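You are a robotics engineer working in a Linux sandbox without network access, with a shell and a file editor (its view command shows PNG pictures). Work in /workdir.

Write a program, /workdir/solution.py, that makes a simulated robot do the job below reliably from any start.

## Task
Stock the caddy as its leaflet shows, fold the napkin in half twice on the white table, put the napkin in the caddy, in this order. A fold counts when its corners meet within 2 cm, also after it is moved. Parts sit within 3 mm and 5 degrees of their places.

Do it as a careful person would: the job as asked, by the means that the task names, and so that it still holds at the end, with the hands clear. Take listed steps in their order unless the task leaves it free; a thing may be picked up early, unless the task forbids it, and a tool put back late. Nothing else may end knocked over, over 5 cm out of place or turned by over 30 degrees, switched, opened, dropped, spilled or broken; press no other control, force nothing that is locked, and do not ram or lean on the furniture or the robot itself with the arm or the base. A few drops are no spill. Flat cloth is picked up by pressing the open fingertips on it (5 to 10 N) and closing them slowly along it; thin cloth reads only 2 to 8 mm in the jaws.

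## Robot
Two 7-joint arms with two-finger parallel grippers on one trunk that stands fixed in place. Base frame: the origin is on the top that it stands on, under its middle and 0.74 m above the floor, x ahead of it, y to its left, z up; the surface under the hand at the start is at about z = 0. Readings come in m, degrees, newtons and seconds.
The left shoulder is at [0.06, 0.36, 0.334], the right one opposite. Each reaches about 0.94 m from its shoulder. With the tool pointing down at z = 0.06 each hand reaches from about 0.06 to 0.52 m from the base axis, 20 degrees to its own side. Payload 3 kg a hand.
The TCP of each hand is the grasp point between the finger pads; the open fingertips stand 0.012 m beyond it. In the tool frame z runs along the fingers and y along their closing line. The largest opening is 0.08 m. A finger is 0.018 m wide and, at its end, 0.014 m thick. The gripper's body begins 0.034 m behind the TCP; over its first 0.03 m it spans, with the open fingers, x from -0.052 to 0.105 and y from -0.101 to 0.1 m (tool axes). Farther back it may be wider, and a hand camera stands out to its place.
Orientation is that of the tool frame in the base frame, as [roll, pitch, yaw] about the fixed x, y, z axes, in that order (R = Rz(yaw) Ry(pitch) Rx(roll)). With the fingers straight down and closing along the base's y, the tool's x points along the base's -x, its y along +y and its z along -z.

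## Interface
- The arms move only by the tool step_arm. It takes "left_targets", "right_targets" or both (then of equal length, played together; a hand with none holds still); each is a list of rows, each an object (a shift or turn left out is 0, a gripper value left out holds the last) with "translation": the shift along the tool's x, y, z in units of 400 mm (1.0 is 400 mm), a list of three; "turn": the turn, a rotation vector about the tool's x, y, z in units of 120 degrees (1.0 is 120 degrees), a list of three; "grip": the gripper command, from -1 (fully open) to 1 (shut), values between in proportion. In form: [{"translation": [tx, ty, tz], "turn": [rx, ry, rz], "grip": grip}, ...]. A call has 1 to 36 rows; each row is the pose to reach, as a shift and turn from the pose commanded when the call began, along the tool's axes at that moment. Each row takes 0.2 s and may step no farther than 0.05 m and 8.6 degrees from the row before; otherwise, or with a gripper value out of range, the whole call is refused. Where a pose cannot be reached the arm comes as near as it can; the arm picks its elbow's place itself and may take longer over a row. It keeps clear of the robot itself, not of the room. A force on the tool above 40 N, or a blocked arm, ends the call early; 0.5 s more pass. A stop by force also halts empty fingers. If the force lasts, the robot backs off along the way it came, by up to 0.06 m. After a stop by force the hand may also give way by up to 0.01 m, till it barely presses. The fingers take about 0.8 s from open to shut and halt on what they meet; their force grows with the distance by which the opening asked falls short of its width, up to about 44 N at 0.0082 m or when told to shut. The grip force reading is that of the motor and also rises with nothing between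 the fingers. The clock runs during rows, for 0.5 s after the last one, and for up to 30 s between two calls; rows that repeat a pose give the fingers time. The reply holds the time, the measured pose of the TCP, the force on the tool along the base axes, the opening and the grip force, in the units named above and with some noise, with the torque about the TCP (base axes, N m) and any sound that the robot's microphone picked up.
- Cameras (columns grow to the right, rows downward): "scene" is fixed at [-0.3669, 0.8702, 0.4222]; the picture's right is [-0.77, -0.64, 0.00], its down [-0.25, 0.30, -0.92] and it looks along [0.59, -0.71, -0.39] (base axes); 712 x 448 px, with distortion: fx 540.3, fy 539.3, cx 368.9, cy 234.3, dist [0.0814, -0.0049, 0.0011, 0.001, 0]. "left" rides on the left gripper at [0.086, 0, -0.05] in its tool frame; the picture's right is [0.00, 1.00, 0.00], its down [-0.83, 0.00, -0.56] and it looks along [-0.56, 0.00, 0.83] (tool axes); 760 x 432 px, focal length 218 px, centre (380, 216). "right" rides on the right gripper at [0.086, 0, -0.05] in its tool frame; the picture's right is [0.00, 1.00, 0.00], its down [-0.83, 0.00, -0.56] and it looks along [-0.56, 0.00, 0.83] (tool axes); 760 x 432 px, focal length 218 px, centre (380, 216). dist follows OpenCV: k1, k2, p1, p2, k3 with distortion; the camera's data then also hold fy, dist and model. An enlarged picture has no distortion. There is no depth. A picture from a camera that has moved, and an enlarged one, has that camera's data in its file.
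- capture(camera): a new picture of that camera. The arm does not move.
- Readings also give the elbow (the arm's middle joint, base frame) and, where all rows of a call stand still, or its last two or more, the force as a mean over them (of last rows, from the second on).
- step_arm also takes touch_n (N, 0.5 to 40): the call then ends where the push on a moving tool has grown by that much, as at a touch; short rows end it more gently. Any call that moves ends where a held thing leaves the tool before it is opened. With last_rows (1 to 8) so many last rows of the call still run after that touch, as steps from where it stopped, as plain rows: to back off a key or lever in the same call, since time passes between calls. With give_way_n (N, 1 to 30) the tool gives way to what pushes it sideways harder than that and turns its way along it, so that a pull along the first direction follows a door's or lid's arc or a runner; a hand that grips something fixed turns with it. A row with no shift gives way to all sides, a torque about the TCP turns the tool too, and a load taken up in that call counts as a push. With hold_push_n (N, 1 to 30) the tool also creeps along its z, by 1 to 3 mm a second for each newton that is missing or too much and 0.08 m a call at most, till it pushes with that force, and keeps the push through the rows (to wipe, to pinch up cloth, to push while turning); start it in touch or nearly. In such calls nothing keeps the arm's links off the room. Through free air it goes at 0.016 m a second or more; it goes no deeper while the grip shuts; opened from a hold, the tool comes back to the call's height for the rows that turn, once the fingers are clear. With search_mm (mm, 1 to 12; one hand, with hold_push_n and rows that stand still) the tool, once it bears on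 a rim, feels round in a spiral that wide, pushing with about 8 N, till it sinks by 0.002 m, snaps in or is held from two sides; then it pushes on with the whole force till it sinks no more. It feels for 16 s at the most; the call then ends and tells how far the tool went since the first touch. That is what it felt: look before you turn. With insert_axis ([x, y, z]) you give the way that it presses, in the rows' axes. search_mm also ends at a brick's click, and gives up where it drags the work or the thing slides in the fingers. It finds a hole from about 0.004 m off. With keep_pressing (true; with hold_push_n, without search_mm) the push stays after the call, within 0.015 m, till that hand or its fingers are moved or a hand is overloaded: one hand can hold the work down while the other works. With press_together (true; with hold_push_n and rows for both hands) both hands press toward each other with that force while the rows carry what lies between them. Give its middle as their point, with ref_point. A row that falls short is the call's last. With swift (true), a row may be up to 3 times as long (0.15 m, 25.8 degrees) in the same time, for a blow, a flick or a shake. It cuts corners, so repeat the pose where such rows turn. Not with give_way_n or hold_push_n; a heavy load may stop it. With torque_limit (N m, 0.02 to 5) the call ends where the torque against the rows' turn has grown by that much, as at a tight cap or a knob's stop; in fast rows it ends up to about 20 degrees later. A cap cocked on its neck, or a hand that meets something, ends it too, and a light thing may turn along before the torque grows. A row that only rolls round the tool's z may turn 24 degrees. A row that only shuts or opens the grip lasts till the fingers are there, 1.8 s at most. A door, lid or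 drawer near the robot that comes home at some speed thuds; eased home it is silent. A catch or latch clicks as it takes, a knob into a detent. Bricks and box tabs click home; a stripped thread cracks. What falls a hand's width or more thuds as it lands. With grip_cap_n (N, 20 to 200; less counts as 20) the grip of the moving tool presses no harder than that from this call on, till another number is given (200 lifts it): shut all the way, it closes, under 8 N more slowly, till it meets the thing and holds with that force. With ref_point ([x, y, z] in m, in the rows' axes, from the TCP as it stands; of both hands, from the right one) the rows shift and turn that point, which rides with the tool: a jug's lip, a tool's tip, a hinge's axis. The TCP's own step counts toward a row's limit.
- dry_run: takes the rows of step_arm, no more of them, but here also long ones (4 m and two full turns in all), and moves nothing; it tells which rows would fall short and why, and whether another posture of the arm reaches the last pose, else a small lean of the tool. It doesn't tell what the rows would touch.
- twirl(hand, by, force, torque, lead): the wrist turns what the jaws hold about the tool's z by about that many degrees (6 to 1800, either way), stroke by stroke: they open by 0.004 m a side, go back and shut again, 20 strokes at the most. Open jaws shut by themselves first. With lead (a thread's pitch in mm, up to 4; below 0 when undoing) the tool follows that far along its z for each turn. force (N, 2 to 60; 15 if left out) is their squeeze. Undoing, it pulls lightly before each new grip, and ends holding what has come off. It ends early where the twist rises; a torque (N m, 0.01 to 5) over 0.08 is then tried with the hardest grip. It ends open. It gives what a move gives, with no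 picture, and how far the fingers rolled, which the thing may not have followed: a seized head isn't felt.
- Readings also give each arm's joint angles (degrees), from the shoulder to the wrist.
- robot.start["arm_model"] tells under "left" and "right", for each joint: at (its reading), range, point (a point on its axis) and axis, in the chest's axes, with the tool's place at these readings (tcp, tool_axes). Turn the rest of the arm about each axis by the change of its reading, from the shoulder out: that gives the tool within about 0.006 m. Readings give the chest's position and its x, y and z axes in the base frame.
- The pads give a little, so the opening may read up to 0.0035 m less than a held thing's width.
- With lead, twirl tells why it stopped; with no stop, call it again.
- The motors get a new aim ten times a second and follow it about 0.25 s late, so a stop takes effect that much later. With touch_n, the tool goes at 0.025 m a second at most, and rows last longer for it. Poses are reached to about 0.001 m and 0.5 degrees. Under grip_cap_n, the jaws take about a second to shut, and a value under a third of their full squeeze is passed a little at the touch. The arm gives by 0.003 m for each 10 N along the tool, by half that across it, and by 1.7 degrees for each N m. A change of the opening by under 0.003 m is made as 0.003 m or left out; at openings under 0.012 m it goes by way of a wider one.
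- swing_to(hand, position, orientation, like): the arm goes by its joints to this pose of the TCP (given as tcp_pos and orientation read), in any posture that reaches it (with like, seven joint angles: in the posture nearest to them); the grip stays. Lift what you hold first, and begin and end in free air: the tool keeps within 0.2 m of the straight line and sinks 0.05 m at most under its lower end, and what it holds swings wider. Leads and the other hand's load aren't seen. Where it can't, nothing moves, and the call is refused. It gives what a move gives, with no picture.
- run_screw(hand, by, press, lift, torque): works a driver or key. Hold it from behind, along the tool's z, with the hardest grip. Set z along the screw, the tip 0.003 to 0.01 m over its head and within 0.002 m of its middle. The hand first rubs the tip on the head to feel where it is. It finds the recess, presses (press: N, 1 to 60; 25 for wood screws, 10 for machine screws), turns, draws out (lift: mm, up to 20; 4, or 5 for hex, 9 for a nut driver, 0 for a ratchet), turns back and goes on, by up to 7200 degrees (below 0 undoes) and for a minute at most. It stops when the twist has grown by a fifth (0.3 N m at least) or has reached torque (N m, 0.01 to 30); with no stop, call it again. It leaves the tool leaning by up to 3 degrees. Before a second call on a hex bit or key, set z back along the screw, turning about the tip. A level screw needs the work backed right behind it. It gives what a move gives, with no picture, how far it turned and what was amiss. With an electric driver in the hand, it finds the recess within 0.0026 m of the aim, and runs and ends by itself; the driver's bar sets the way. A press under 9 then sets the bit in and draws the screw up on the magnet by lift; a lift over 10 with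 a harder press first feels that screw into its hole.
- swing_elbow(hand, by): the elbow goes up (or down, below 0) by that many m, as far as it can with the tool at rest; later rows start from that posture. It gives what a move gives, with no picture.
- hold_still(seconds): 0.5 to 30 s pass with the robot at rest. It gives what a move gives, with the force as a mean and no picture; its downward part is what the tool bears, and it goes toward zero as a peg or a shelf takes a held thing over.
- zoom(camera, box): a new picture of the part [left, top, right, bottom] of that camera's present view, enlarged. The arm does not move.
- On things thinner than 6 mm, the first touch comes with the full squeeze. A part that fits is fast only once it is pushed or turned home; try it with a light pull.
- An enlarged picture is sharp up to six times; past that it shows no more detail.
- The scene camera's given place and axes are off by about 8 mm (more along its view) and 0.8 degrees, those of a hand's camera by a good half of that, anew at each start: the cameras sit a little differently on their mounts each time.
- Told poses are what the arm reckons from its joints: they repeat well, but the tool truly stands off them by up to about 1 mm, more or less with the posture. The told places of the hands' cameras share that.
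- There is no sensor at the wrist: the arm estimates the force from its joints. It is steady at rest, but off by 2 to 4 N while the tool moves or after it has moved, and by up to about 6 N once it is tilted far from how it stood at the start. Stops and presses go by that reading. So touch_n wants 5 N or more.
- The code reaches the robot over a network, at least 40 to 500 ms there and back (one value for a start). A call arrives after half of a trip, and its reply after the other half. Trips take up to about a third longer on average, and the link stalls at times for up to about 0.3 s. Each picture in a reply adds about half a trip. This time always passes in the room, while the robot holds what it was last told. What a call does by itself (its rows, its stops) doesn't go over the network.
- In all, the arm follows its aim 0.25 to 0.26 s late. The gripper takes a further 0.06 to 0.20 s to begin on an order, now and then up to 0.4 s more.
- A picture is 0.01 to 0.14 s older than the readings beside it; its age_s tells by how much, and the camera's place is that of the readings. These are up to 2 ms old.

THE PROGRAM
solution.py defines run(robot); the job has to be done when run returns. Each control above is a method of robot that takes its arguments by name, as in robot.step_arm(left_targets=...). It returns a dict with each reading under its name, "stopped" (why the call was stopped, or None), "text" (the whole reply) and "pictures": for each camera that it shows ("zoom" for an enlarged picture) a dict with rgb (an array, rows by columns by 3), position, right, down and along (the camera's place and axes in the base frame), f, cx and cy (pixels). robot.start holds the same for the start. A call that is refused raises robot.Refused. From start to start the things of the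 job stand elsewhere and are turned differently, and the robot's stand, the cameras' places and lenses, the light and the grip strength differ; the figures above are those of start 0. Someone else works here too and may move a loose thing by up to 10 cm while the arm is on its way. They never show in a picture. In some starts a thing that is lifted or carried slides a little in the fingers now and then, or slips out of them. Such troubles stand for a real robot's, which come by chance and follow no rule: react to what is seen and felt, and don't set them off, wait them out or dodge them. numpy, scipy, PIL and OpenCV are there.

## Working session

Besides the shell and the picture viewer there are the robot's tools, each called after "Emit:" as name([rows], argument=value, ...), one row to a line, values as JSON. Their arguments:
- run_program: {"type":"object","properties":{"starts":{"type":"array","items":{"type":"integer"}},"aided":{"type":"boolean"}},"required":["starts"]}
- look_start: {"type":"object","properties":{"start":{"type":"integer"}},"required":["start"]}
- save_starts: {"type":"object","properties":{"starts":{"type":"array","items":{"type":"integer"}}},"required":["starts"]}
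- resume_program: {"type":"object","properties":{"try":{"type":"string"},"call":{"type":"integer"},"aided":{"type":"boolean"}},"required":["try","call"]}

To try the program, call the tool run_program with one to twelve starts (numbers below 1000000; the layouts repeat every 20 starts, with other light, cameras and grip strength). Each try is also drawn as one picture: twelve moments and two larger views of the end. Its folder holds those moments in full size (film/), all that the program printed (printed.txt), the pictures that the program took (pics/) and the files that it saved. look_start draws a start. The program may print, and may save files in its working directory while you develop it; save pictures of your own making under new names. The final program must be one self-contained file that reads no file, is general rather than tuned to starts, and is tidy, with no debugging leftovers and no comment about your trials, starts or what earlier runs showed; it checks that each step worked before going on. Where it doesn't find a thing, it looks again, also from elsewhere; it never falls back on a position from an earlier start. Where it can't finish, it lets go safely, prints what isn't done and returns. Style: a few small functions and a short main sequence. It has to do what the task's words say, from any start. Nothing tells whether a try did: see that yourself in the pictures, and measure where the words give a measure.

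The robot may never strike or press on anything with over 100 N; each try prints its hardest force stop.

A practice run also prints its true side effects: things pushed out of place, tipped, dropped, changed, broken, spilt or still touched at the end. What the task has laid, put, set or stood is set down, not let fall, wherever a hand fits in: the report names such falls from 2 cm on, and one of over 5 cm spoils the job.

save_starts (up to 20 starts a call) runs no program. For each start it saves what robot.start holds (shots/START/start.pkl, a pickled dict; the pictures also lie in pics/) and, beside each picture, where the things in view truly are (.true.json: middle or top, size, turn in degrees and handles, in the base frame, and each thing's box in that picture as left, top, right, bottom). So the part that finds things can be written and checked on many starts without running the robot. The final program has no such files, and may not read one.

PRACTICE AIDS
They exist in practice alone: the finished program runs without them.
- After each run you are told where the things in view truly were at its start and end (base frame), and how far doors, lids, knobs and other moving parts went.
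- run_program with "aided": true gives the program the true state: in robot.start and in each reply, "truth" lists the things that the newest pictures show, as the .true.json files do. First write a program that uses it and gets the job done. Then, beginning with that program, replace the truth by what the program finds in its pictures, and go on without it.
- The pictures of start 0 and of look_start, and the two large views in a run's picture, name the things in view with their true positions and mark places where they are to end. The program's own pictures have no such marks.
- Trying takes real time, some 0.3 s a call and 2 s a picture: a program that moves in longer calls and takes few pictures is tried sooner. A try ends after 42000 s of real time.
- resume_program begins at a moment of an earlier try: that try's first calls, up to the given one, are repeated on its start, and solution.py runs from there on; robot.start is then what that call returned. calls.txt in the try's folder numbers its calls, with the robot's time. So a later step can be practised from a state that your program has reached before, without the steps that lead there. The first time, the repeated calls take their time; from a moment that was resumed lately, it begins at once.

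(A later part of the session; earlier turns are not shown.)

```bash
cd /workdir && cat src/00*.py src/10_motion.py src/20_sight.py
```

```text
"""Stocks the table caddy as its leaflet shows, folds the napkin in half twice and lays it in the caddy."""
from collections import namedtuple
from itertools import product

import cv2
import numpy as np
from scipy import ndimage
from scipy.optimize import least_squares
from scipy.spatial.transform import Rotation

SIDE = {"left": 1, "right": -1}
UP = np.array([0.0, 0.0, 1.0])
WIDEST = 0.08
FLIP = Rotation.from_euler("y", 180, degrees=True)


class Trouble(Exception):
    """A step did not work."""


def at(spot, z):
    return np.array([spot[0], spot[1], z], float)


def towards(degrees):
    angle = np.radians(degrees)
    return np.stack([np.cos(angle), np.sin(angle)], -1)


def heading(vector):
    return np.degrees(np.arctan2(vector[1], vector[0]))


def length(vector):
    return np.linalg.norm(vector, axis=-1)


def wrapped(degrees, middle=0.0, period=360.0):
    return (degrees - middle + period / 2) % period - period / 2 + middle


# ---------------------------------------------------------------- arms

class Pose(namedtuple("Pose", "x y z yaw tilt lean", defaults=(0.0, 0.0))):
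    """Fingers down. Yaw 0 has the camera on the robot's side, tilt raises the camera, lean tips the hand sideways."""

    @property
    def place(self):
        return np.array(self[:3])

    @property
    def spot(self):
        return np.array(self[:2])

    @property
    def turn(self):
        return Rotation.from_euler("xyz", [self.lean, self.tilt, self.yaw], degrees=True) * FLIP

    def height(self, z):
        return self._replace(z=z)

    def shifted(self, across=(0.0, 0.0), up=0.0):
        return self._replace(x=self.x + across[0], y=self.y + across[1], z=self.z + up)

    def leaning(self, bearing, angle):
        """The same place and yaw, with the wrist tipped by that angle towards the bearing."""
        tilt, lean = angle * towards(self.yaw - bearing)
        return self._replace(tilt=tilt, lean=lean)


class Linkage:
    """One arm's kinematics, to tell beforehand what posture a move leads to."""

    def __init__(self, hand, start):
        self.side = SIDE[hand]
        self.model = {key: np.array(value) for key, value in start["arm_model"][hand].items()}
        self.chest = np.array(start["chest position"]), np.array(start["chest axes"]).T
        self.shoulder = (self.chest[0] + self.chest[1] @ self.model["point"][0])[:2]

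    def forward(self, joints):
        model, (shift, turn), axes, points = self.model, self.chest, [], []
        spins = Rotation.from_rotvec(model["axis"] * (joints - model["at"])[:, None], degrees=True).as_matrix()
        for axis, point, spin in zip(model["axis"], model["point"], spins):
            axes.append(turn @ axis)
            points.append(turn @ point + shift)
            shift, turn = shift + turn @ (point - spin @ point), turn @ spin
        return turn @ model["tcp"] + shift, turn @ model["tool_axes"].T, np.array(axes), np.array(points)

    def solve(self, joints, pose, rounds=3):
        joints, place, turn = np.array(joints, float), pose.place, pose.turn.as_matrix()
        for _ in range(rounds):
            tcp, tool, axes, points = self.forward(joints)
            miss = np.r_[place - tcp, Rotation.from_matrix(turn @ tool.T).as_rotvec()]
            slope = np.vstack([np.cross(axes, tcp - points).T, axes.T])
            step = np.degrees(slope.T @ np.linalg.solve(slope @ slope.T + 1e-5 * np.eye(6), miss))
            joints += step / max(1.0, np.abs(step).max() / 20)
        return joints

    def middle_yaw(self, spot):
        return heading(spot - self.shoulder) + self.side * self.model["range"][6].mean()

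    def unwound(self, pose):
        """The same pose with its yaw counted the way round that the wrist can turn."""
        return pose._replace(yaw=wrapped(pose.yaw, self.middle_yaw(pose.spot)))

    def easy_posture(self, pose):
        """Joint angles for a pose with the elbow straight up."""
        pose, bearing = self.unwound(pose), heading(pose.spot - self.shoulder)
        joints = np.array([-self.side * bearing, 10, 0, 120, 0, 50, self.side * (pose.yaw - bearing)])
        for _ in range(4):
            joints[0], joints[2] = joints[0] + joints[2] / 2, joints[2] / 2
            joints = self.solve(joints, pose, 5)
        return joints

    def follows(self, joints, poses, spare=0.5):
        """Whether the arm gets through the poses with its joints off their ends and its elbow tucked in."""
        low, high = self.model["range"].T
        for pose in poses:
            joints = self.solve(joints, pose)
            tcp, _, _, points = self.forward(joints)
            if (length(tcp - pose.place) > 0.003 or min(*(joints - low), *(high - joints)) < spare
                    or self.side * (points[3][1] - self.shoulder[1]) > 0.17):
                return False
        return True


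def between(routes, speed=0.2):
    """Cuts routes of equally many poses, one for each hand, into rows."""
    routes = np.array(routes, float)
    rows = []
    for first, last in zip(routes.swapaxes(0, 1), routes.swapaxes(0, 1)[1:]):
        step = last - first
        count = int(max(length(step[:, :3]).max() / (0.2 * speed), length(step[:, 3:]).max() / 7.5)) + 1
        rows += [first + step * (row + 1) / count for row in range(count)]
    return [[Pose(*pose) for pose in track] for track in np.swapaxes(rows, 0, 1)]


class Arms:
    """The robot's controls in base coordinates, with its newest readings."""

    def __init__(self, robot):
        self.robot = robot
        self.now = dict(robot.start)
        self.links = {hand: Linkage(hand, robot.start) for hand in SIDE}
        self.mount = np.zeros(6)

    def call(self, name, **arguments):
        try:
            reply = getattr(self.robot, name)(**arguments)
        except self.robot.Refused as refusal:
            raise Trouble(f"{name} was refused: {refusal}") from None
        self.now.update(reply)
        return reply

    def pose(self, hand):
        turn = Rotation.from_euler("xyz", self.now[hand + "_orientation"], degrees=True)
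        lean, tilt, yaw = (turn * FLIP).as_euler("xyz", degrees=True)
        return self.links[hand].unwound(Pose(*self.now[hand + "_tcp_pos"], yaw, tilt, lean))

    def gap(self, hand):
        return self.now[hand + "_finger_gap"]

    def rows(self, hand, poses, gaps):
        here = self.pose(hand)
        back = here.turn.inv()
        rows = [{"translation": (back.apply(pose.place - here.place) / 0.4).tolist(),
                 "turn": ((back * pose.turn).as_rotvec(degrees=True) / 120).tolist()} for pose in poses]
        for row, gap in zip(rows, gaps):
            row["grip"] = float(np.clip(1 - 2 * gap / WIDEST, -1, 1))
        return rows

    def travel(self, routes, speed=0.2, gap=None, **options):
        """Takes the hands together through their poses on straight lines."""
        lines = [[self.pose(hand), *map(self.links[hand].unwound, route)] for hand, route in routes.items()]
        tracks = dict(zip(routes, between(lines, speed)))
        for hand, track in tracks.items():
            if not self.links[hand].follows(self.now[hand + "_joint angles"], track):
                raise Trouble(f"the {hand} arm cannot make a move safely")
        for first in range(0, len(track), 36):
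            reply = self.call("step_arm", **options, **{
                hand + "_targets": self.rows(hand, track[first:first + 36], [] if gap is None else [gap])
                for hand, track in tracks.items()})
            if "out of reach" in reply["text"] or reply["stopped"] and "touch_n" not in options:
                raise Trouble(f"a move ended early: {reply['stopped'] or 'out of reach'}")
            if reply["stopped"]:
                break
        return reply

    def move(self, hand, *route, **options):
        return self.travel({hand: route}, **options)

    def settle(self, hand, *route, **options):
        """A move that takes out what the arm falls short by at its end."""
        if len(route) > 1 or length(self.pose(hand).place - route[0].place) > 0.002:
            self.move(hand, *route, **options)
        for _ in range(2):
            if length(self.pose(hand).spot - route[-1].spot) > 0.0004:
                self.move(hand, route[-1])

    def swing(self, hand, pose):
        """Goes through free air by the joints, which also brings the elbow back up."""
        self.call("swing_to", hand=hand, position=pose.place.tolist(),
                  orientation=pose.turn.as_euler("xyz", degrees=True).tolist(),
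                  like=self.links[hand].easy_posture(pose).tolist())
        if length(self.pose(hand).place - pose.place) > 0.01:
            raise Trouble(f"the {hand} arm did not get where it was sent")

    def grip(self, hands, gaps, **options):
        targets = {hand + "_targets": self.rows(hand, [self.pose(hand)] * len(gaps), gaps) for hand in hands}
        return self.call("step_arm", **targets, **options)


# ---------------------------------------------------------------- sight

EYE = np.array([0.086, 0.0, -0.05])
EYE_AXES = np.array([[0.0, 1.0, 0.0], [-0.827, 0.0, -0.562], [-0.562, 0.0, 0.827]])
FOCAL, FRAME = 218, np.array([760, 432])


class View:
    """A hand camera's picture. The mount is the camera's shift and turn from its told pose, in its own axes."""

    def __init__(self, picture, mount):
        self.rgb = np.asarray(picture["rgb"], np.float32)
        self.white = np.median(self.rgb[self.rgb[..., 2] >= np.percentile(self.rgb[..., 2], 85)], 0)
        self.told = np.array(picture["position"]), np.array([picture[key] for key in ("right", "down", "along")])
        self.focal, self.centre = picture["f"], np.array([picture["cx"], picture["cy"]])
        self.remount(mount)

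    def remount(self, mount):
        place, axes = self.told
        self.place = place + mount[:3] @ axes
        self.axes = Rotation.from_rotvec(mount[3:]).as_matrix() @ axes

    def pixels(self, points):
        seen = (points - self.place) @ self.axes.T
        return seen[..., :2] / np.maximum(seen[..., 2:], 1e-3) * self.focal + self.centre

    def spots(self, pixels, z):
        """Where the rays through these pixels meet a level plane."""
        rays = (pixels - self.centre) / self.focal @ self.axes[:2] + self.axes[2]
        return self.place[:2] + rays[..., :2] * ((z - self.place[2]) / rays[..., 2])[..., None]


class Chart:
    """A level plane of a view redrawn from straight above, rows along x and columns along y."""

    def __init__(self, view, middle, reach, z, step=0.001):
        self.origin, self.step = np.asarray(middle) - reach, step
        count = int(2 * reach / step) + 1
        self.grid = self.origin + step * np.dstack(np.indices((count, count)))
        pixels = view.pixels(np.dstack([self.grid, np.full((count, count), z)]))
        self.rgb = cv2.remap(view.rgb, pixels.astype(np.float32), None, cv2.INTER_LINEAR)
        self.logs = np.log((cv2.GaussianBlur(self.rgb, (0, 0), 1) + 6) / (view.white + 6))

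    @property
    def shades(self):
        """Red over green, green over blue and brightness, as logarithms that are zero for white."""
        return np.dstack([-np.diff(self.logs), self.logs[..., 1]])

    def outline(self, mask):
        contours, _ = cv2.findContours(mask.astype(np.uint8), cv2.RETR_EXTERNAL, cv2.CHAIN_APPROX_NONE)
        return self.origin + self.step * max(contours, key=cv2.contourArea)[:, 0, ::-1]

    def read(self, layer, spots):
        cells = np.clip(np.round((spots - self.origin) / self.step).astype(int), 0, len(layer) - 1)
        return layer[cells[..., 0], cells[..., 1]]


def disc(radius):
    return cv2.getStructuringElement(cv2.MORPH_ELLIPSE, (2 * radius + 1,) * 2)


def opened(mask, radius):
    return cv2.morphologyEx(mask.astype(np.uint8), cv2.MORPH_OPEN, disc(radius))


def closed(mask, radius):
    return cv2.morphologyEx(mask.astype(np.uint8), cv2.MORPH_CLOSE, disc(radius))


def look(arms, middle, reach, z):
    """The right hand's picture of a level disc, enlarged as far as that allows."""
    pose = arms.pose("right")
    rim = np.array([at(middle + reach * way, z) for way in towards(np.arange(0, 360, 15))])
    seen = (pose.turn.inv().apply(rim - pose.place) - EYE) @ EYE_AXES.T
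    pixels = np.clip(seen[:, :2] / np.maximum(seen[:, 2:], 0.01) * FOCAL + FRAME / 2, 0, FRAME).round()
    reply = arms.call("zoom", camera="right", box=[int(edge) for edge in (*pixels.min(0), *pixels.max(0))])
    return View(reply["pictures"]["zoom"], arms.mount)cat: 'src/00*.py': No such file or directory
```

```bash
cd /workdir && cat src/50_clothsight.py src/60_cloth.py
```

```text
# ---------------------------------------------------------------- seeing the napkin

CLOTH, CHECKS = 0.32, 0.029
Edge = namedtuple("Edge", "spot inward merit")


class Napkin:
    """The checked cloth as it lies in a chart. Its outline runs anticlockwise."""

    def __init__(self, chart):
        red, yellow, _ = np.moveaxis(chart.shades, 2, 0)
        self.chart, dye = chart, red - 0.6 * np.maximum(yellow, 0)
        patches, count = ndimage.label(closed(opened(dye > 0.09, 1), 10))
        checks = ndimage.sum_labels(dye > 0.5, patches, np.arange(count + 1))
        if checks[1:].max(initial=0) < 1000:
            raise Trouble("the napkin is not in sight")
        self.mask = ndimage.binary_fill_holes(patches == 1 + checks[1:].argmax())
        self.outline = chart.outline(self.mask)[::-1]
        self.spots, self.shade = chart.grid[self.mask], chart.logs[self.mask][:, 1]
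        self.area, self.middle = len(self.spots) * chart.step ** 2, self.spots.mean(0)

    def nearest(self, spots):
        return self.outline[length(self.outline - spots[..., None, :]).argmin(-1)]

    def weave(self, spot, bearing):
        """How clearly the checks near a spot run along and across the bearing, as they do along a hem."""
        near = length(self.spots - spot) < 0.045
        spots, shade = self.spots[near][::3], self.shade[near][::3]
        bearings = bearing + np.arange(-9, 10, 3)
        waves = [np.exp(2j * np.pi / CHECKS * spots @ towards(bearings + side).T) for side in (0, 90)]
        return np.abs((shade - shade.mean()) @ waves).min(0).max() / (len(shade) * shade.std())

    def tips(self):
        """The outline's sharp points. The merit is high at the cloth's own corners."""
        around = towards(np.arange(0, 360, 5)) * np.array([0.02, 0.028, 0.036])[:, None, None]
        covered = self.chart.read(self.mask, self.outline[:, None, None] + around)
        angles = 360 * covered.mean((1, 2))
        tips = []
        for index in np.argsort(angles)[:np.sum(angles < 150)]:
            spot, inward = self.outline[index], heading(around[covered[index]].sum(0))
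            if all(length(spot - tip.spot) > 0.03 for tip in tips):
                tips.append(Edge(spot, inward, self.weave(spot, inward + 45) - abs(angles[index] - 88) / 150))
        return tips

    def edges(self):
        """Spots all along the outline. The merit is high at hems and low at folds."""
        chords = np.roll(self.outline, -30, 0) - np.roll(self.outline, 30, 0)
        return [Edge(spot, heading(chord) + 90, self.weave(spot, heading(chord)))
                for spot, chord in zip(self.outline[::8], chords[::8])]

    def sides(self):
        """Both ends of each straight stretch of the outline, the longest first."""
        ends = cv2.approxPolyDP(np.float32(self.outline), 0.018, True)[:, 0].astype(float)
        return sorted(zip(ends, np.roll(ends, -1, 0)), key=lambda side: -length(side[1] - side[0]))

    def bears(self, grasp):
        """Whether both fingertips would stand on cloth."""
        pads = np.array(list(product((-0.007, 0.007), (-0.029, -0.02, 0.02, 0.029))))
        return self.chart.read(self.mask, grasp.spot + pads @ towards(grasp.yaw + np.array([0, 90]))).all()

    def frame(self, bearing):
        """The corners where four lines along its edges meet, anticlockwise from the near right one."""
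        middle, size, angle = cv2.minAreaRect(np.float32(self.outline))
        shares = (self.outline - middle) @ towards(np.array([angle, angle + 90])).T / size
        sectors = angle + heading(shares.T)
        lines = []
        for outward in wrapped(angle, bearing, 90) + np.array([180, 270, 0, 90]):
            edge = np.float32(1000 * self.outline[np.abs(wrapped(sectors - outward)) < 40])
            way, through = cv2.fitLine(edge, cv2.DIST_HUBER, 0, 0, 0).reshape(2, 2) / 1000
            lines.append(np.cross(at(through, 1), at(way, 0)))
        corners = np.cross(lines, np.roll(lines, -1, 0))
        return corners[:, :2] / corners[:, 2:]


# ---------------------------------------------------------------- handling the napkin

# The part of the table that both hands reach, the heading along which they draw the cloth side by side,
# and the bounds that they keep to while they work on it.
BENCH, AHEAD = np.array([0.38, -0.135]), 40
BOUNDS = np.float32([(0.12, -0.2), (0.3, -0.4), (0.78, -0.4), (0.78, -0.06), (0.52, -0.045), (0.52, 0.165), (0.12, 0.165)])
BENCH_AXES = towards(np.array([AHEAD, AHEAD + 90]))
ASIDE = {"left": Pose(0.33, 0.14, 0.25, -45), "right": Pose(0.5, -0.45, 0.27, 0)}
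OVERVIEW = Pose(0.51, -0.21, 0.29, 0, 30)
SKIM = 0.019
OPEN_HAND = hand_points(WIDEST)


def bench(ahead, left):
    return BENCH + (ahead, left) @ BENCH_AXES


def see_napkin(arms):
    arms.swing("right", OVERVIEW)
    return Napkin(Chart(look(arms, BENCH, 0.28, 0), BENCH, 0.3, 0.002))


def workable(arms, hand, grasp):
    """Whether the hand has room for a pinch. Near its own shoulder an arm cannot press lightly."""
    links = arms.links[hand]
    spots = (grasp.place + grasp.turn.apply(OPEN_HAND))[:, :2]
    return (0.395 < length(grasp.spot - links.shoulder) < 0.76
            and abs(wrapped(grasp.yaw - links.middle_yaw(grasp.spot))) < 158
            and all(cv2.pointPolygonTest(BOUNDS, spot, False) > 0 for spot in spots))


def first_workable(arms, hand, napkin, grasps):
    return next((grasp for grasp in grasps if napkin.bears(grasp) and workable(arms, hand, grasp)), None)


def has_cloth(arms, hand):
    return 0.0011 < arms.gap(hand) < 0.02


def pinch(arms, grasps, width, push=8):
    """Presses the open fingertips on the cloth and shuts them slowly along it."""
    if None in grasps.values():
        raise Trouble("the napkin cannot be pinched where it lies")
    for hand, grasp in grasps.items():
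        arms.swing(hand, grasp.height(0.13))
    arms.travel({hand: [grasp.height(0.045)] for hand, grasp in grasps.items()}, gap=width)
    arms.travel({hand: [grasp.height(SKIM)] for hand, grasp in grasps.items()})
    gaps = [width] * 5
    for _ in range(3):
        gaps += [*np.linspace(gaps[-1], 0, int(gaps[-1] / 0.0034) + 1)[1:-1], 0]
        if "left the tool" not in str(arms.grip(grasps, gaps, hold_push_n=push)["stopped"]):
            break
        gaps = [max(map(arms.gap, grasps))]
    print('   pinch',*[(h,vu(g.spot),round(g.yaw),arms.gap(h)) for h,g in grasps.items()],round(arms.now['time_s']),arms.now['stopped'] or '') #DEBUG
    if not all(has_cloth(arms, hand) for hand in grasps):
        raise Trouble("the fingers did not catch the cloth")


def lift(arms, poses):
    arms.travel({hand: [arms.pose(hand).shifted(up=0.05), pose] for hand, pose in poses.items()}, speed=0.15)


def lay(arms, ends, bearing, hang, lead):
    """Trails cloth that hangs so far below the fingers onto the table behind them."""
    if not all(has_cloth(arms, hand) for hand in ends):
        raise Trouble("the napkin slipped out")
    steps = [(hang + lead, hang + 0.015), (hang - 0.035, hang - 0.04), (0.02, 0.012), (0, 0)]
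    arms.travel({hand: [end.shifted(-back * towards(bearing), up) for back, up in steps]
                 for hand, end in ends.items()}, speed=0.13)


def span(arms):
    return length(arms.pose("left").place - arms.pose("right").place)


def abreast(arms, middle, z, bearing, apart):
    """Where both hands get when they move as one, to face the bearing on either side of a spot."""
    turn = wrapped(bearing + 90 - heading(arms.pose("left").spot - arms.pose("right").spot))
    return {hand: Pose(*(middle + side * apart / 2 * towards(bearing + 90)), z, arms.pose(hand).yaw + turn)
            for hand, side in SIDE.items()}


def lay_taut(arms):
    """Lifts the cloth with both hands, pulls it taut between them and draws it towards the robot."""
    aloft = bench(0.05, 0), 0.36, AHEAD
    lift(arms, abreast(arms, *aloft, max(span(arms) - 0.015, 0.2)))
    arms.travel({hand: [pose] for hand, pose in abreast(arms, *aloft, 0.44).items()}, speed=0.02, touch_n=5)
    print('   taut %.3f'%span(arms),[round(float(arms.now[h+'_ft_force'][:2]@BENCH_AXES[1])) for h in SIDE]) #DEBUG
    apart = span(arms) - 0.007
    slant = np.interp(apart, (0.3, 0.39), (0, 1))
    bearing, hang = AHEAD + 15 * slant, 0.265 - 0.05 * slant
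    lay(arms, abreast(arms, bench(0.145 - hang + 0.02 * slant, 0), 0.022, bearing, apart), bearing + 180, hang, 0.015)
    lay_over(arms, SIDE, bearing + 180, 0.02)


def smooth_out(arms, hands, bearing, width):
    """Undoes a pinch: the flap is set down ahead, and the fingers press, open and wipe the cloth flat."""
    way = towards(bearing)
    arms.travel({hand: [arms.pose(hand).shifted(-0.015 * way, -0.015)] for hand in hands}, speed=0.05)
    gaps = np.r_[np.zeros(4), np.linspace(0.013, width, 7), np.full(4, width)]
    shifts = gaps / 2 + np.r_[np.zeros(11), np.linspace(0.007, 0.028, 4)]
    arms.call("step_arm", hold_push_n=5, **{
        hand + "_targets": arms.rows(hand, [arms.pose(hand).shifted(shift * way) for shift in shifts], gaps)
        for hand in hands})


def lay_over(arms, hands, bearing, width):
    """Frees a crease: the jaws open, and the rear finger tips the standing pleat over ahead."""
    way = towards(bearing)
    steps = [(0.005, 0, 0.02), (0.015, 0, 0.04), (0.025, 0.002, 0.04), (0.02 + width / 4, 0.008, 0.04), (0.025 + width / 2, 0.02, 0.04)]
    arms.call("step_arm", **{
        hand + "_targets": arms.rows(hand, [arms.pose(hand).shifted(shift * way, up) for shift, up, _ in steps],
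                                     [gap for _, _, gap in steps]) for hand in hands})


def let_go(arms):
    hands = [hand for hand in SIDE if arms.pose(hand).z < 0.2 or has_cloth(arms, hand)]
    if any(arms.gap(hand) < 0.03 for hand in hands):
        arms.grip(hands, [0.04])
    if hands:
        arms.travel({hand: [arms.pose(hand).shifted(up=0.03)] for hand in hands})
        arms.travel({hand: [arms.pose(hand).height(max(arms.pose(hand).z, 0.14))] for hand in hands}, gap=WIDEST)
    if "left" in hands:
        arms.swing("left", ASIDE["left"])


def edge_grasps(edges, score):
    """Pinches that close along the outline, either way round, the best first."""
    return [Pose(*(edge.spot + 0.015 * towards(edge.inward)), 0, edge.inward + turn)
            for edge in sorted(edges, key=score, reverse=True) for turn in (0, 180)]


def draw_out(arms, yaw):
    """Lets the cloth hang from the left hand and trails it over the table, its lowest corner last."""
    far = Pose(*bench(0.07, -0.17), 0.485, yaw).leaning(AHEAD + 90, 25)
    arms.move("left", arms.pose("left").shifted(up=0.12), far.shifted(0.015 * BENCH_AXES[1]))
    arms.move("left", far, speed=0.01)
    arms.move("left", Pose(*bench(0.055, 0.19), 0.08, yaw), Pose(*bench(0.055, 0.24), 0.05, yaw), speed=0.14)


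def first_hold(arms, napkin, attempt):
    """A corner for the left hand or, every other time, an outlying piece of hem."""
    corners = [Pose(*(tip.spot + 0.04 * towards(tip.inward)), 0, tip.inward)
               for tip in sorted(napkin.tips(), key=lambda tip: -tip.merit) if tip.merit > 0.3 and attempt % 2 == 0]
    hems = edge_grasps(napkin.edges(), lambda edge: edge.merit + 2 * length(edge.spot - napkin.middle))
    return first_workable(arms, "left", napkin, corners + hems)


def second_hold(arms, napkin):
    """A piece of hem far from the left hand but short of the farthest corner, so that the halves hang unevenly."""
    held = arms.pose("left").spot
    best = length(napkin.outline - held).max() - 0.055
    far = [edge for edge in napkin.edges() if length(edge.spot - held) > 0.275]
    return first_workable(arms, "right", napkin,
                          edge_grasps(far, lambda edge: edge.merit - 3 * max(length(edge.spot - held) - best, 0)))


def side_holds(arms, napkin):
    """A pinch for each hand at the ends of a long straight side that faces away from the robot, if there is one."""
    for right, left in napkin.sides():
        bearing, grasps = heading(left - right), {}
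        for hand, end in (("right", right), ("left", left)):
            spots = napkin.nearest(end - SIDE[hand] * np.arange(0.016, 0.12, 0.004)[:, None] * towards(bearing))
            grasps[hand] = first_workable(arms, hand, napkin, [
                Pose(*(spot + 0.034 * towards(bearing + 90)), 0, bearing - 180) for spot in spots])
        if (all(grasps.values()) and abs(wrapped(bearing - AHEAD - 80)) < 40
                and length(grasps["left"].spot - grasps["right"].spot) > 0.19):
            return grasps
    return None


def shape(napkin, ahead, across, blunt):
    """The napkin's corners, if it lies as a rectangle with its sides in those ranges, else None."""
    corners = napkin.frame(AHEAD)
    sides, (least, most) = length(np.roll(corners, -1, 0) - corners), np.transpose([ahead, across] * 2)
    missing = length(napkin.nearest(corners) - corners)
    if (sides>least-0.05).all(): print('   shape',np.round(1000*sides).astype(int).tolist(),np.round(1000*missing).astype(int).tolist()) #DEBUG
    return corners if np.all((least < sides) & (sides < most) & (missing < blunt)) else None


def spread(arms):
    retaken = False
    for attempt in range(10):
        napkin = see_napkin(arms)
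        corners = shape(napkin, (0.255, 0.335), (0.3, 0.34), (0.035, 0.015, 0.015, 0.035))
        if corners is not None:
            return corners
        print('   A%.2f'%(napkin.area/CLOTH**2)) #DEBUG
        if arms.now['time_s']>GIVE_UP: raise RuntimeError('no spread') #DEBUG
        doubled = retaken and napkin.area < 0.6 * CLOTH ** 2
        grasps = None if doubled else side_holds(arms, napkin)
        retaken = False
        try:
            if grasps:
                pinch(arms, grasps, 0.046)
                retaken = True
            else:
                arms.swing("right", ASIDE["right"])
                pinch(arms, {"left": first_hold(arms, napkin, attempt)}, 0.046)
                draw_out(arms, AHEAD - 90)
                pinch(arms, {"right": second_hold(arms, see_napkin(arms))}, 0.048)
            lay_taut(arms)
        except Trouble as trouble:
            print('TROUBLE',trouble) #DEBUG
        let_go(arms)
    raise Trouble("the napkin would not lie open")


def fold_first(arms, corners):
    """Lifted by the middles of two opposite hems, the napkin hangs in halves and is laid down so."""
    grasps = {}
    for hand, near, far in (("right", *corners[:2]), ("left", *corners[:1:-1])):
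        along, left = towards(heading(far - near) + np.array([0, 90]))
        grasps[hand] = Pose(*(far - (CLOTH / 2 + 0.001) * along - SIDE[hand] * INSET * left), 0, heading(-left))
    print('   radial %.3f'%length(grasps['right'].spot-arms.links['right'].shoulder)) #DEBUG
    pinch(arms, grasps, W1)
    hang, apart = (CLOTH - W1) / 2, span(arms) + 0.003
    lift(arms, abreast(arms, bench(-0.03, -0.015), hang + 0.05, AHEAD, apart))
    lay(arms, abreast(arms, bench(hang - 0.01, -0.03), 0.022, AHEAD, apart), AHEAD, hang, 0.04)
    lay_over(arms, SIDE, AHEAD, W1)


def fold_second(arms, corners):
    bearing = heading(corners[2:].sum(0) - corners[:2].sum(0)) - 90
    pinch(arms, {"right": Pose(*(corners.mean(0) - OFF * towards(bearing)), 0, bearing)}, W2)
    shot(arms,'pinch2') #DEBUG
    hang = (CLOTH - W2) / 2 + 0.01
    lift(arms, {"right": arms.pose("right").height(hang + 0.05)})
    lay(arms, {"right": Pose(*bench(0.075 - OFF, -0.12), 0.022, AHEAD)}, AHEAD - 90, hang, 0.04)
    shot(arms,'laid2') #DEBUG
    lay_over(arms, ["right"], AHEAD - 90, W2)
```

```bash
cd /workdir && cat exp/dev.py exp/cl.py exp/e17.py exp/mounts.py | cut -c1-400; cat build.sh ev.sh; cat sq.py; cat /tmp/a.py
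```

```text
import time, pickle
from itertools import combinations
np.set_printoptions(precision=4, suppress=True, linewidth=200)
LOG=[]
_call=Arms.call
STD=('time_s','left_','right_','chest','left j','right j')
def _dbg(self,name,**kw):
    if self.now['time_s']>CAP: raise RuntimeError('cap')
    r=_call(self,name,**kw)
    LOG.append((name,kw,{k:v for k,v in self.now.items() if k not in('pictures','arm_model')}))
    if name in('step_arm','hold_still','swing_to','swing_elbow') and VERB:
        hs=[h for h in SIDE if h+'_targets' in kw or kw.get('hand')==h] or SIDE
        extra=' | '.join(l for l in r['text'].split('\n') if not l.startswith(STD))
        opt={k:v for k,v in kw.items() if 'targets' not in k and k not in('position','orientation','like','hand','insert_axis')}
        print(f"#{len(LOG)} t={r['time_s']}",*[f"{h[0]} {self.pose(h).place} {np.round(self.pose(h)[3:]).astype(int)} F{r[h+'_ft_force']} g{self.gap(h)}/{r[h+'_grasp_force']}" for h in hs],opt or '',extra[:170])
    return r
Arms.call=_dbg
VERB=False
CAP=200
def dump():
    pickle.dump(LOG,open('log.pkl','wb'))
def truth(arms,name):
    return [t for t in arms.now.get('truth',[]) if t['name']==name]
def run(robot):
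    t=time.time()
    try: main(Arms(robot))
    except Exception as e:
        import traceback; print('EXC',repr(e),[(f.name,f.lineno) for f in traceback.extract_tb(e.__traceback__)])
    finally:
        dump(); print('real',time.time()-t, time.strftime('%H:%M:%S')); print('.\n'*3+' '*2500)
KEYS= [(0.5487, -0.1106, 0.3148), (0.5551, -0.0698, 0.2702), (0.5526, -0.0891, 0.3403), (0.5119, -0.0772, 0.2455), (0.6273, -0.0347, 0.3399), (0.5533, -0.0859, 0.2898), (0.4854, -0.0008, 0.3099), (0.5508, -0.1007, 0.2924), (0.5492, -0.1087, 0.2578), (0.5919, -0.1164, 0.2392), (0.5491, -0.1075, 0.2732), (0.5564, -0.0925, 0.2858), (0.4851, -0.0014, 0.3195), (0.5563, -0.06, 0.2754), (0.567, -0.0413, 
def which(a):
    d=np.linalg.norm(np.array(KEYS)-a.pose('left').place,axis=1)
    return int(d.argmin()) if d.min()<0.002 else None
META=[]
def note(a,kind,part=None):
    META.append((len(LOG),kind,part,a.now.get('truth'))); pickle.dump(META,open('meta.pkl','wb'))

def P(*v): return np.array(v,float)
def nap(a):
    t=truth(a,'napkin')
    if t:
        c=np.array(t[0]['own_corners'])
        print('   napkin',t[0]['own_corners'],t[0]['lies_open'],t[0]['top_z'])
        return c

def P(*v): return np.array(v,float)
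def vu(p): return np.round(1000*(np.array(p)[...,:2]-BENCH)@BENCH_AXES.T).astype(int).tolist()
def nap(a,tag=''):
    t=truth(a,'napkin')
    if t:
        c=np.array(t[0]['own_corners'])
        print('   T',tag,vu(c),'z',np.round(c[:,2]*1000).astype(int),'open',t[0]['lies_open'],'top',t[0]['top_z'])
        return c
def gaps(c,tag=''):
    if c is not None: print('   GAPS',tag,{f'{i}{j}':int(1000*length(c[i]-c[j])) for i,j in combinations(range(4),2) if length(c[i]-c[j])<0.12})
_look=look
KIND=['survey']
def look(a,*x):
    v=_look(a,*x); note(a,KIND[0])
    if KIND[0]!='survey': nap(a,KIND[0])
    return v
def shot(a,tag,cam='right',box=None):
    a.call('zoom',camera=cam,box=box) if box else a.call('capture',camera=cam)
    note(a,tag); return nap(a,tag)
def corners(a):
    t=truth(a,'napkin'); return np.array(t[0]['own_corners']) if t else None
def draglay(a,h,d,drop,run,z1=0.02):
    p=a.pose(h)
    return [p.height(drop+0.03).shifted(-0.02*d),p.height(drop+0.03).shifted((run-drop-0.05)*d),p.height(drop-0.02).shifted((run-drop+0.02)*d),p.height(0.035).shifted((run-0.025)*d),p.height(z1).shifted(run*d)]
def begin(a):
    s=which(a); a.mount=np.array(MOUNTS[s]); a.swing('left',ASIDE['left']); return s
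def carry(a,q,w,rid):
    b=heading(q[1]-q[0]); spot=q[:2].mean(0)+(rid+w/2)*towards(b+90)
    pinch(a,{'right':workable(a,'right',Pose(*spot,0,b))},w); shot(a,'pinch3')
    lay(a,{'right':Pose(*bench(0.075,-0.07),SKIM+0.015,AHEAD)},AHEAD-90,max(0.16-rid-w,0.08),0.02)
    smooth_out(a,['right'],AHEAD-90,w)
def main(a):
    global CAP,GIVE_UP,RIDGE,W0,W1,W2,INSET,OFF
    s=which(a); a.swing('left',ASIDE['left'])
    if s<8: a.mount=np.array(MOUNTS[s])
    else:
        a.swing('right',Pose(0.46,-0.42,0.3,0,30)); survey(a,[],PARTS); print('\nMOUNT',s,a.mount.round(5).tolist())
    GIVE_UP=a.now['time_s']+115; CAP=300
    RIDGE,W0=((0.034,0.046),(0.048,0.05))[s%2]
    W1=(0.05,0.08)[s//2%2]; INSET=0.014; W2=0.08; OFF=(0,0.025,0.045)[s%3]
    print('PARAM',RIDGE,W1,OFF)
    KIND[0]='spread'; q=spread(a); print('   FLAT',vu(corners(a)),vu(q))
    fold_first(a,q); let_go(a); KIND[0]='fold1'; n=see_napkin(a); gaps(corners(a),'1')
    q=shape(n,AHEAD,0.16,0.32,0.03,0.04)
    fold_second(a,q); let_go(a); KIND[0]='fold2'; n=see_napkin(a); gaps(corners(a),'2')
    q=shape(n,AHEAD,0.16,0.16,0.04,0.04)
    carry(a,q,*((0.05,0.02),(0.08,0.02),(0.065,0.012))[s//4]); let_go(a); KIND[0]='carry'; n=see_napkin(a); gaps(corners(a),'3')
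    q=shape(n,AHEAD,0.16,0.16,0.04,0.04)

MOUNTS={0: [-0.0002, 0.00117, 0.01656, 0.00115, -0.00339, -0.00244], 1: [0.00098, -0.00397, -0.00179, 0.00277, -0.00521, -0.00148], 2: [-0.0021, -0.00162, -0.00543, 0.00172, 0.00071, -0.00011], 3: [0.00231, -0.00021, -0.00252, 0.00878, -0.00437, -0.00299], 4: [-0.0014, 0.00308, 0.00374, 0.00502, -0.00057, 0.00144], 5: [0.00162, -0.00066, -0.00565, 0.00247, 0.00485, 0.00273], 6: [-0.00251, 0.00013,
#!/bin/bash
cat src/[0-8]*.py exp/dev.py "$@" > solution.py && python3 -m py_compile solution.py && date
#!/bin/bash
for d in runs/$1*; do echo -n "== ${d#*start} "; grep -E -v "^[. ]*$|^   T |real|${NO:-XXXX}" $d/printed.txt | sed -E "s/ +/ /g; s/[{}']//g; s/ pinch //; s/left/L/; s/right/R/; s/, /,/g; s/True/T/g; s/False/F/g; s/\(run,[0-9]+\),//; s/TROUBLE the/!/; s/ fingers did not catch the cloth/ miss/; s/ hand cannot pinch the napkin where it lies/ reach/; s/; the commanded.*//" | cut -c1-200 | tr '\n' ';' | cut -c1-${X:-700}; echo; done
from viz import *
def seq(d,kinds=None,sel=slice(None),reach=0.3,step=0.002,mid=(0.38,-0.135)):
    ims=[]
    for k,p,f,tr in [m for m in metas(d) if m[0]!='survey' and (kinds is None or m[0] in kinds)][sel]:
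        v=View(loadpic(f),np.zeros(6)); c=Chart(v,mid,reach,0.002,step)
        im=np.ascontiguousarray(c.rgb.astype(np.uint8))
        for t in [t for t in tr or [] if t['name']=='napkin']:
            for i,q in enumerate(t['own_corners']):
                cv2.circle(im,px(c,q),3,(0,0,255),1); cv2.putText(im,str(i),px(c,q),0,0.45,(0,0,255),1)
        cv2.putText(im,d.split('_')[-1]+' '+f.split('/')[-1][:3]+' '+k,(3,12),0,0.4,(0,255,0),1); ims.append(im)
    return ims
def drawg(im,c,g,col):
    if g is None: return
    a,b=towards(g.yaw+90)*0.03,towards(g.yaw+180)*0.025
    cv2.line(im,px(c,g.spot-a),px(c,g.spot+a),col,5); cv2.line(im,px(c,g.spot),px(c,g.spot+b),col,2)
def napof(d,i,s=None):
    k,p,f,tr=[m for m in metas(d) if m[0]!='survey'][i]
    return Napkin(Chart(View(loadpic(f),np.array(MOUNTS.get(int(d.split('start')[1]),[0]*6),float)),BENCH,0.3,0.002))
from sq import *
class A:
    links=LK
    def pose(h): return Pose(*bench(0.055,0.24),0.05,-50)
ims=[]
for d,i,kind in [(f'runs/020_start{s}',1,'c') for s in range(12)]+[(f'runs/020_start{s}',2,'t') for s in (0,1,2,4,5,7,8,9,10,11)]+[(f'runs/019_start{s}',j,'t') for s,j in ((1,4),(4,3))]:
    n=napof(d,i); c=n.chart; im=np.ascontiguousarray(c.rgb.astype(np.uint8)); t=time.time()
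    if kind=='c': drawg(im,c,second_hold(A,n),(0,0,255))
    else:
        cv2.polylines(im,[np.array([px(c,s) for s in cv2.approxPolyDP(np.float32(n.outline), 0.018, True)[:, 0]])],True,(0,160,0),2)
        G=side_holds(A,n)
        for g in (G or {}).values(): drawg(im,c,g,(0,0,255))
        if not G: drawg(im,c,first_hold(A,n,1),(0,255,0))
    ims.append(im[60:560,100:600])
print(time.time()-t)
sheet(ims,6,scale=0.5)
```

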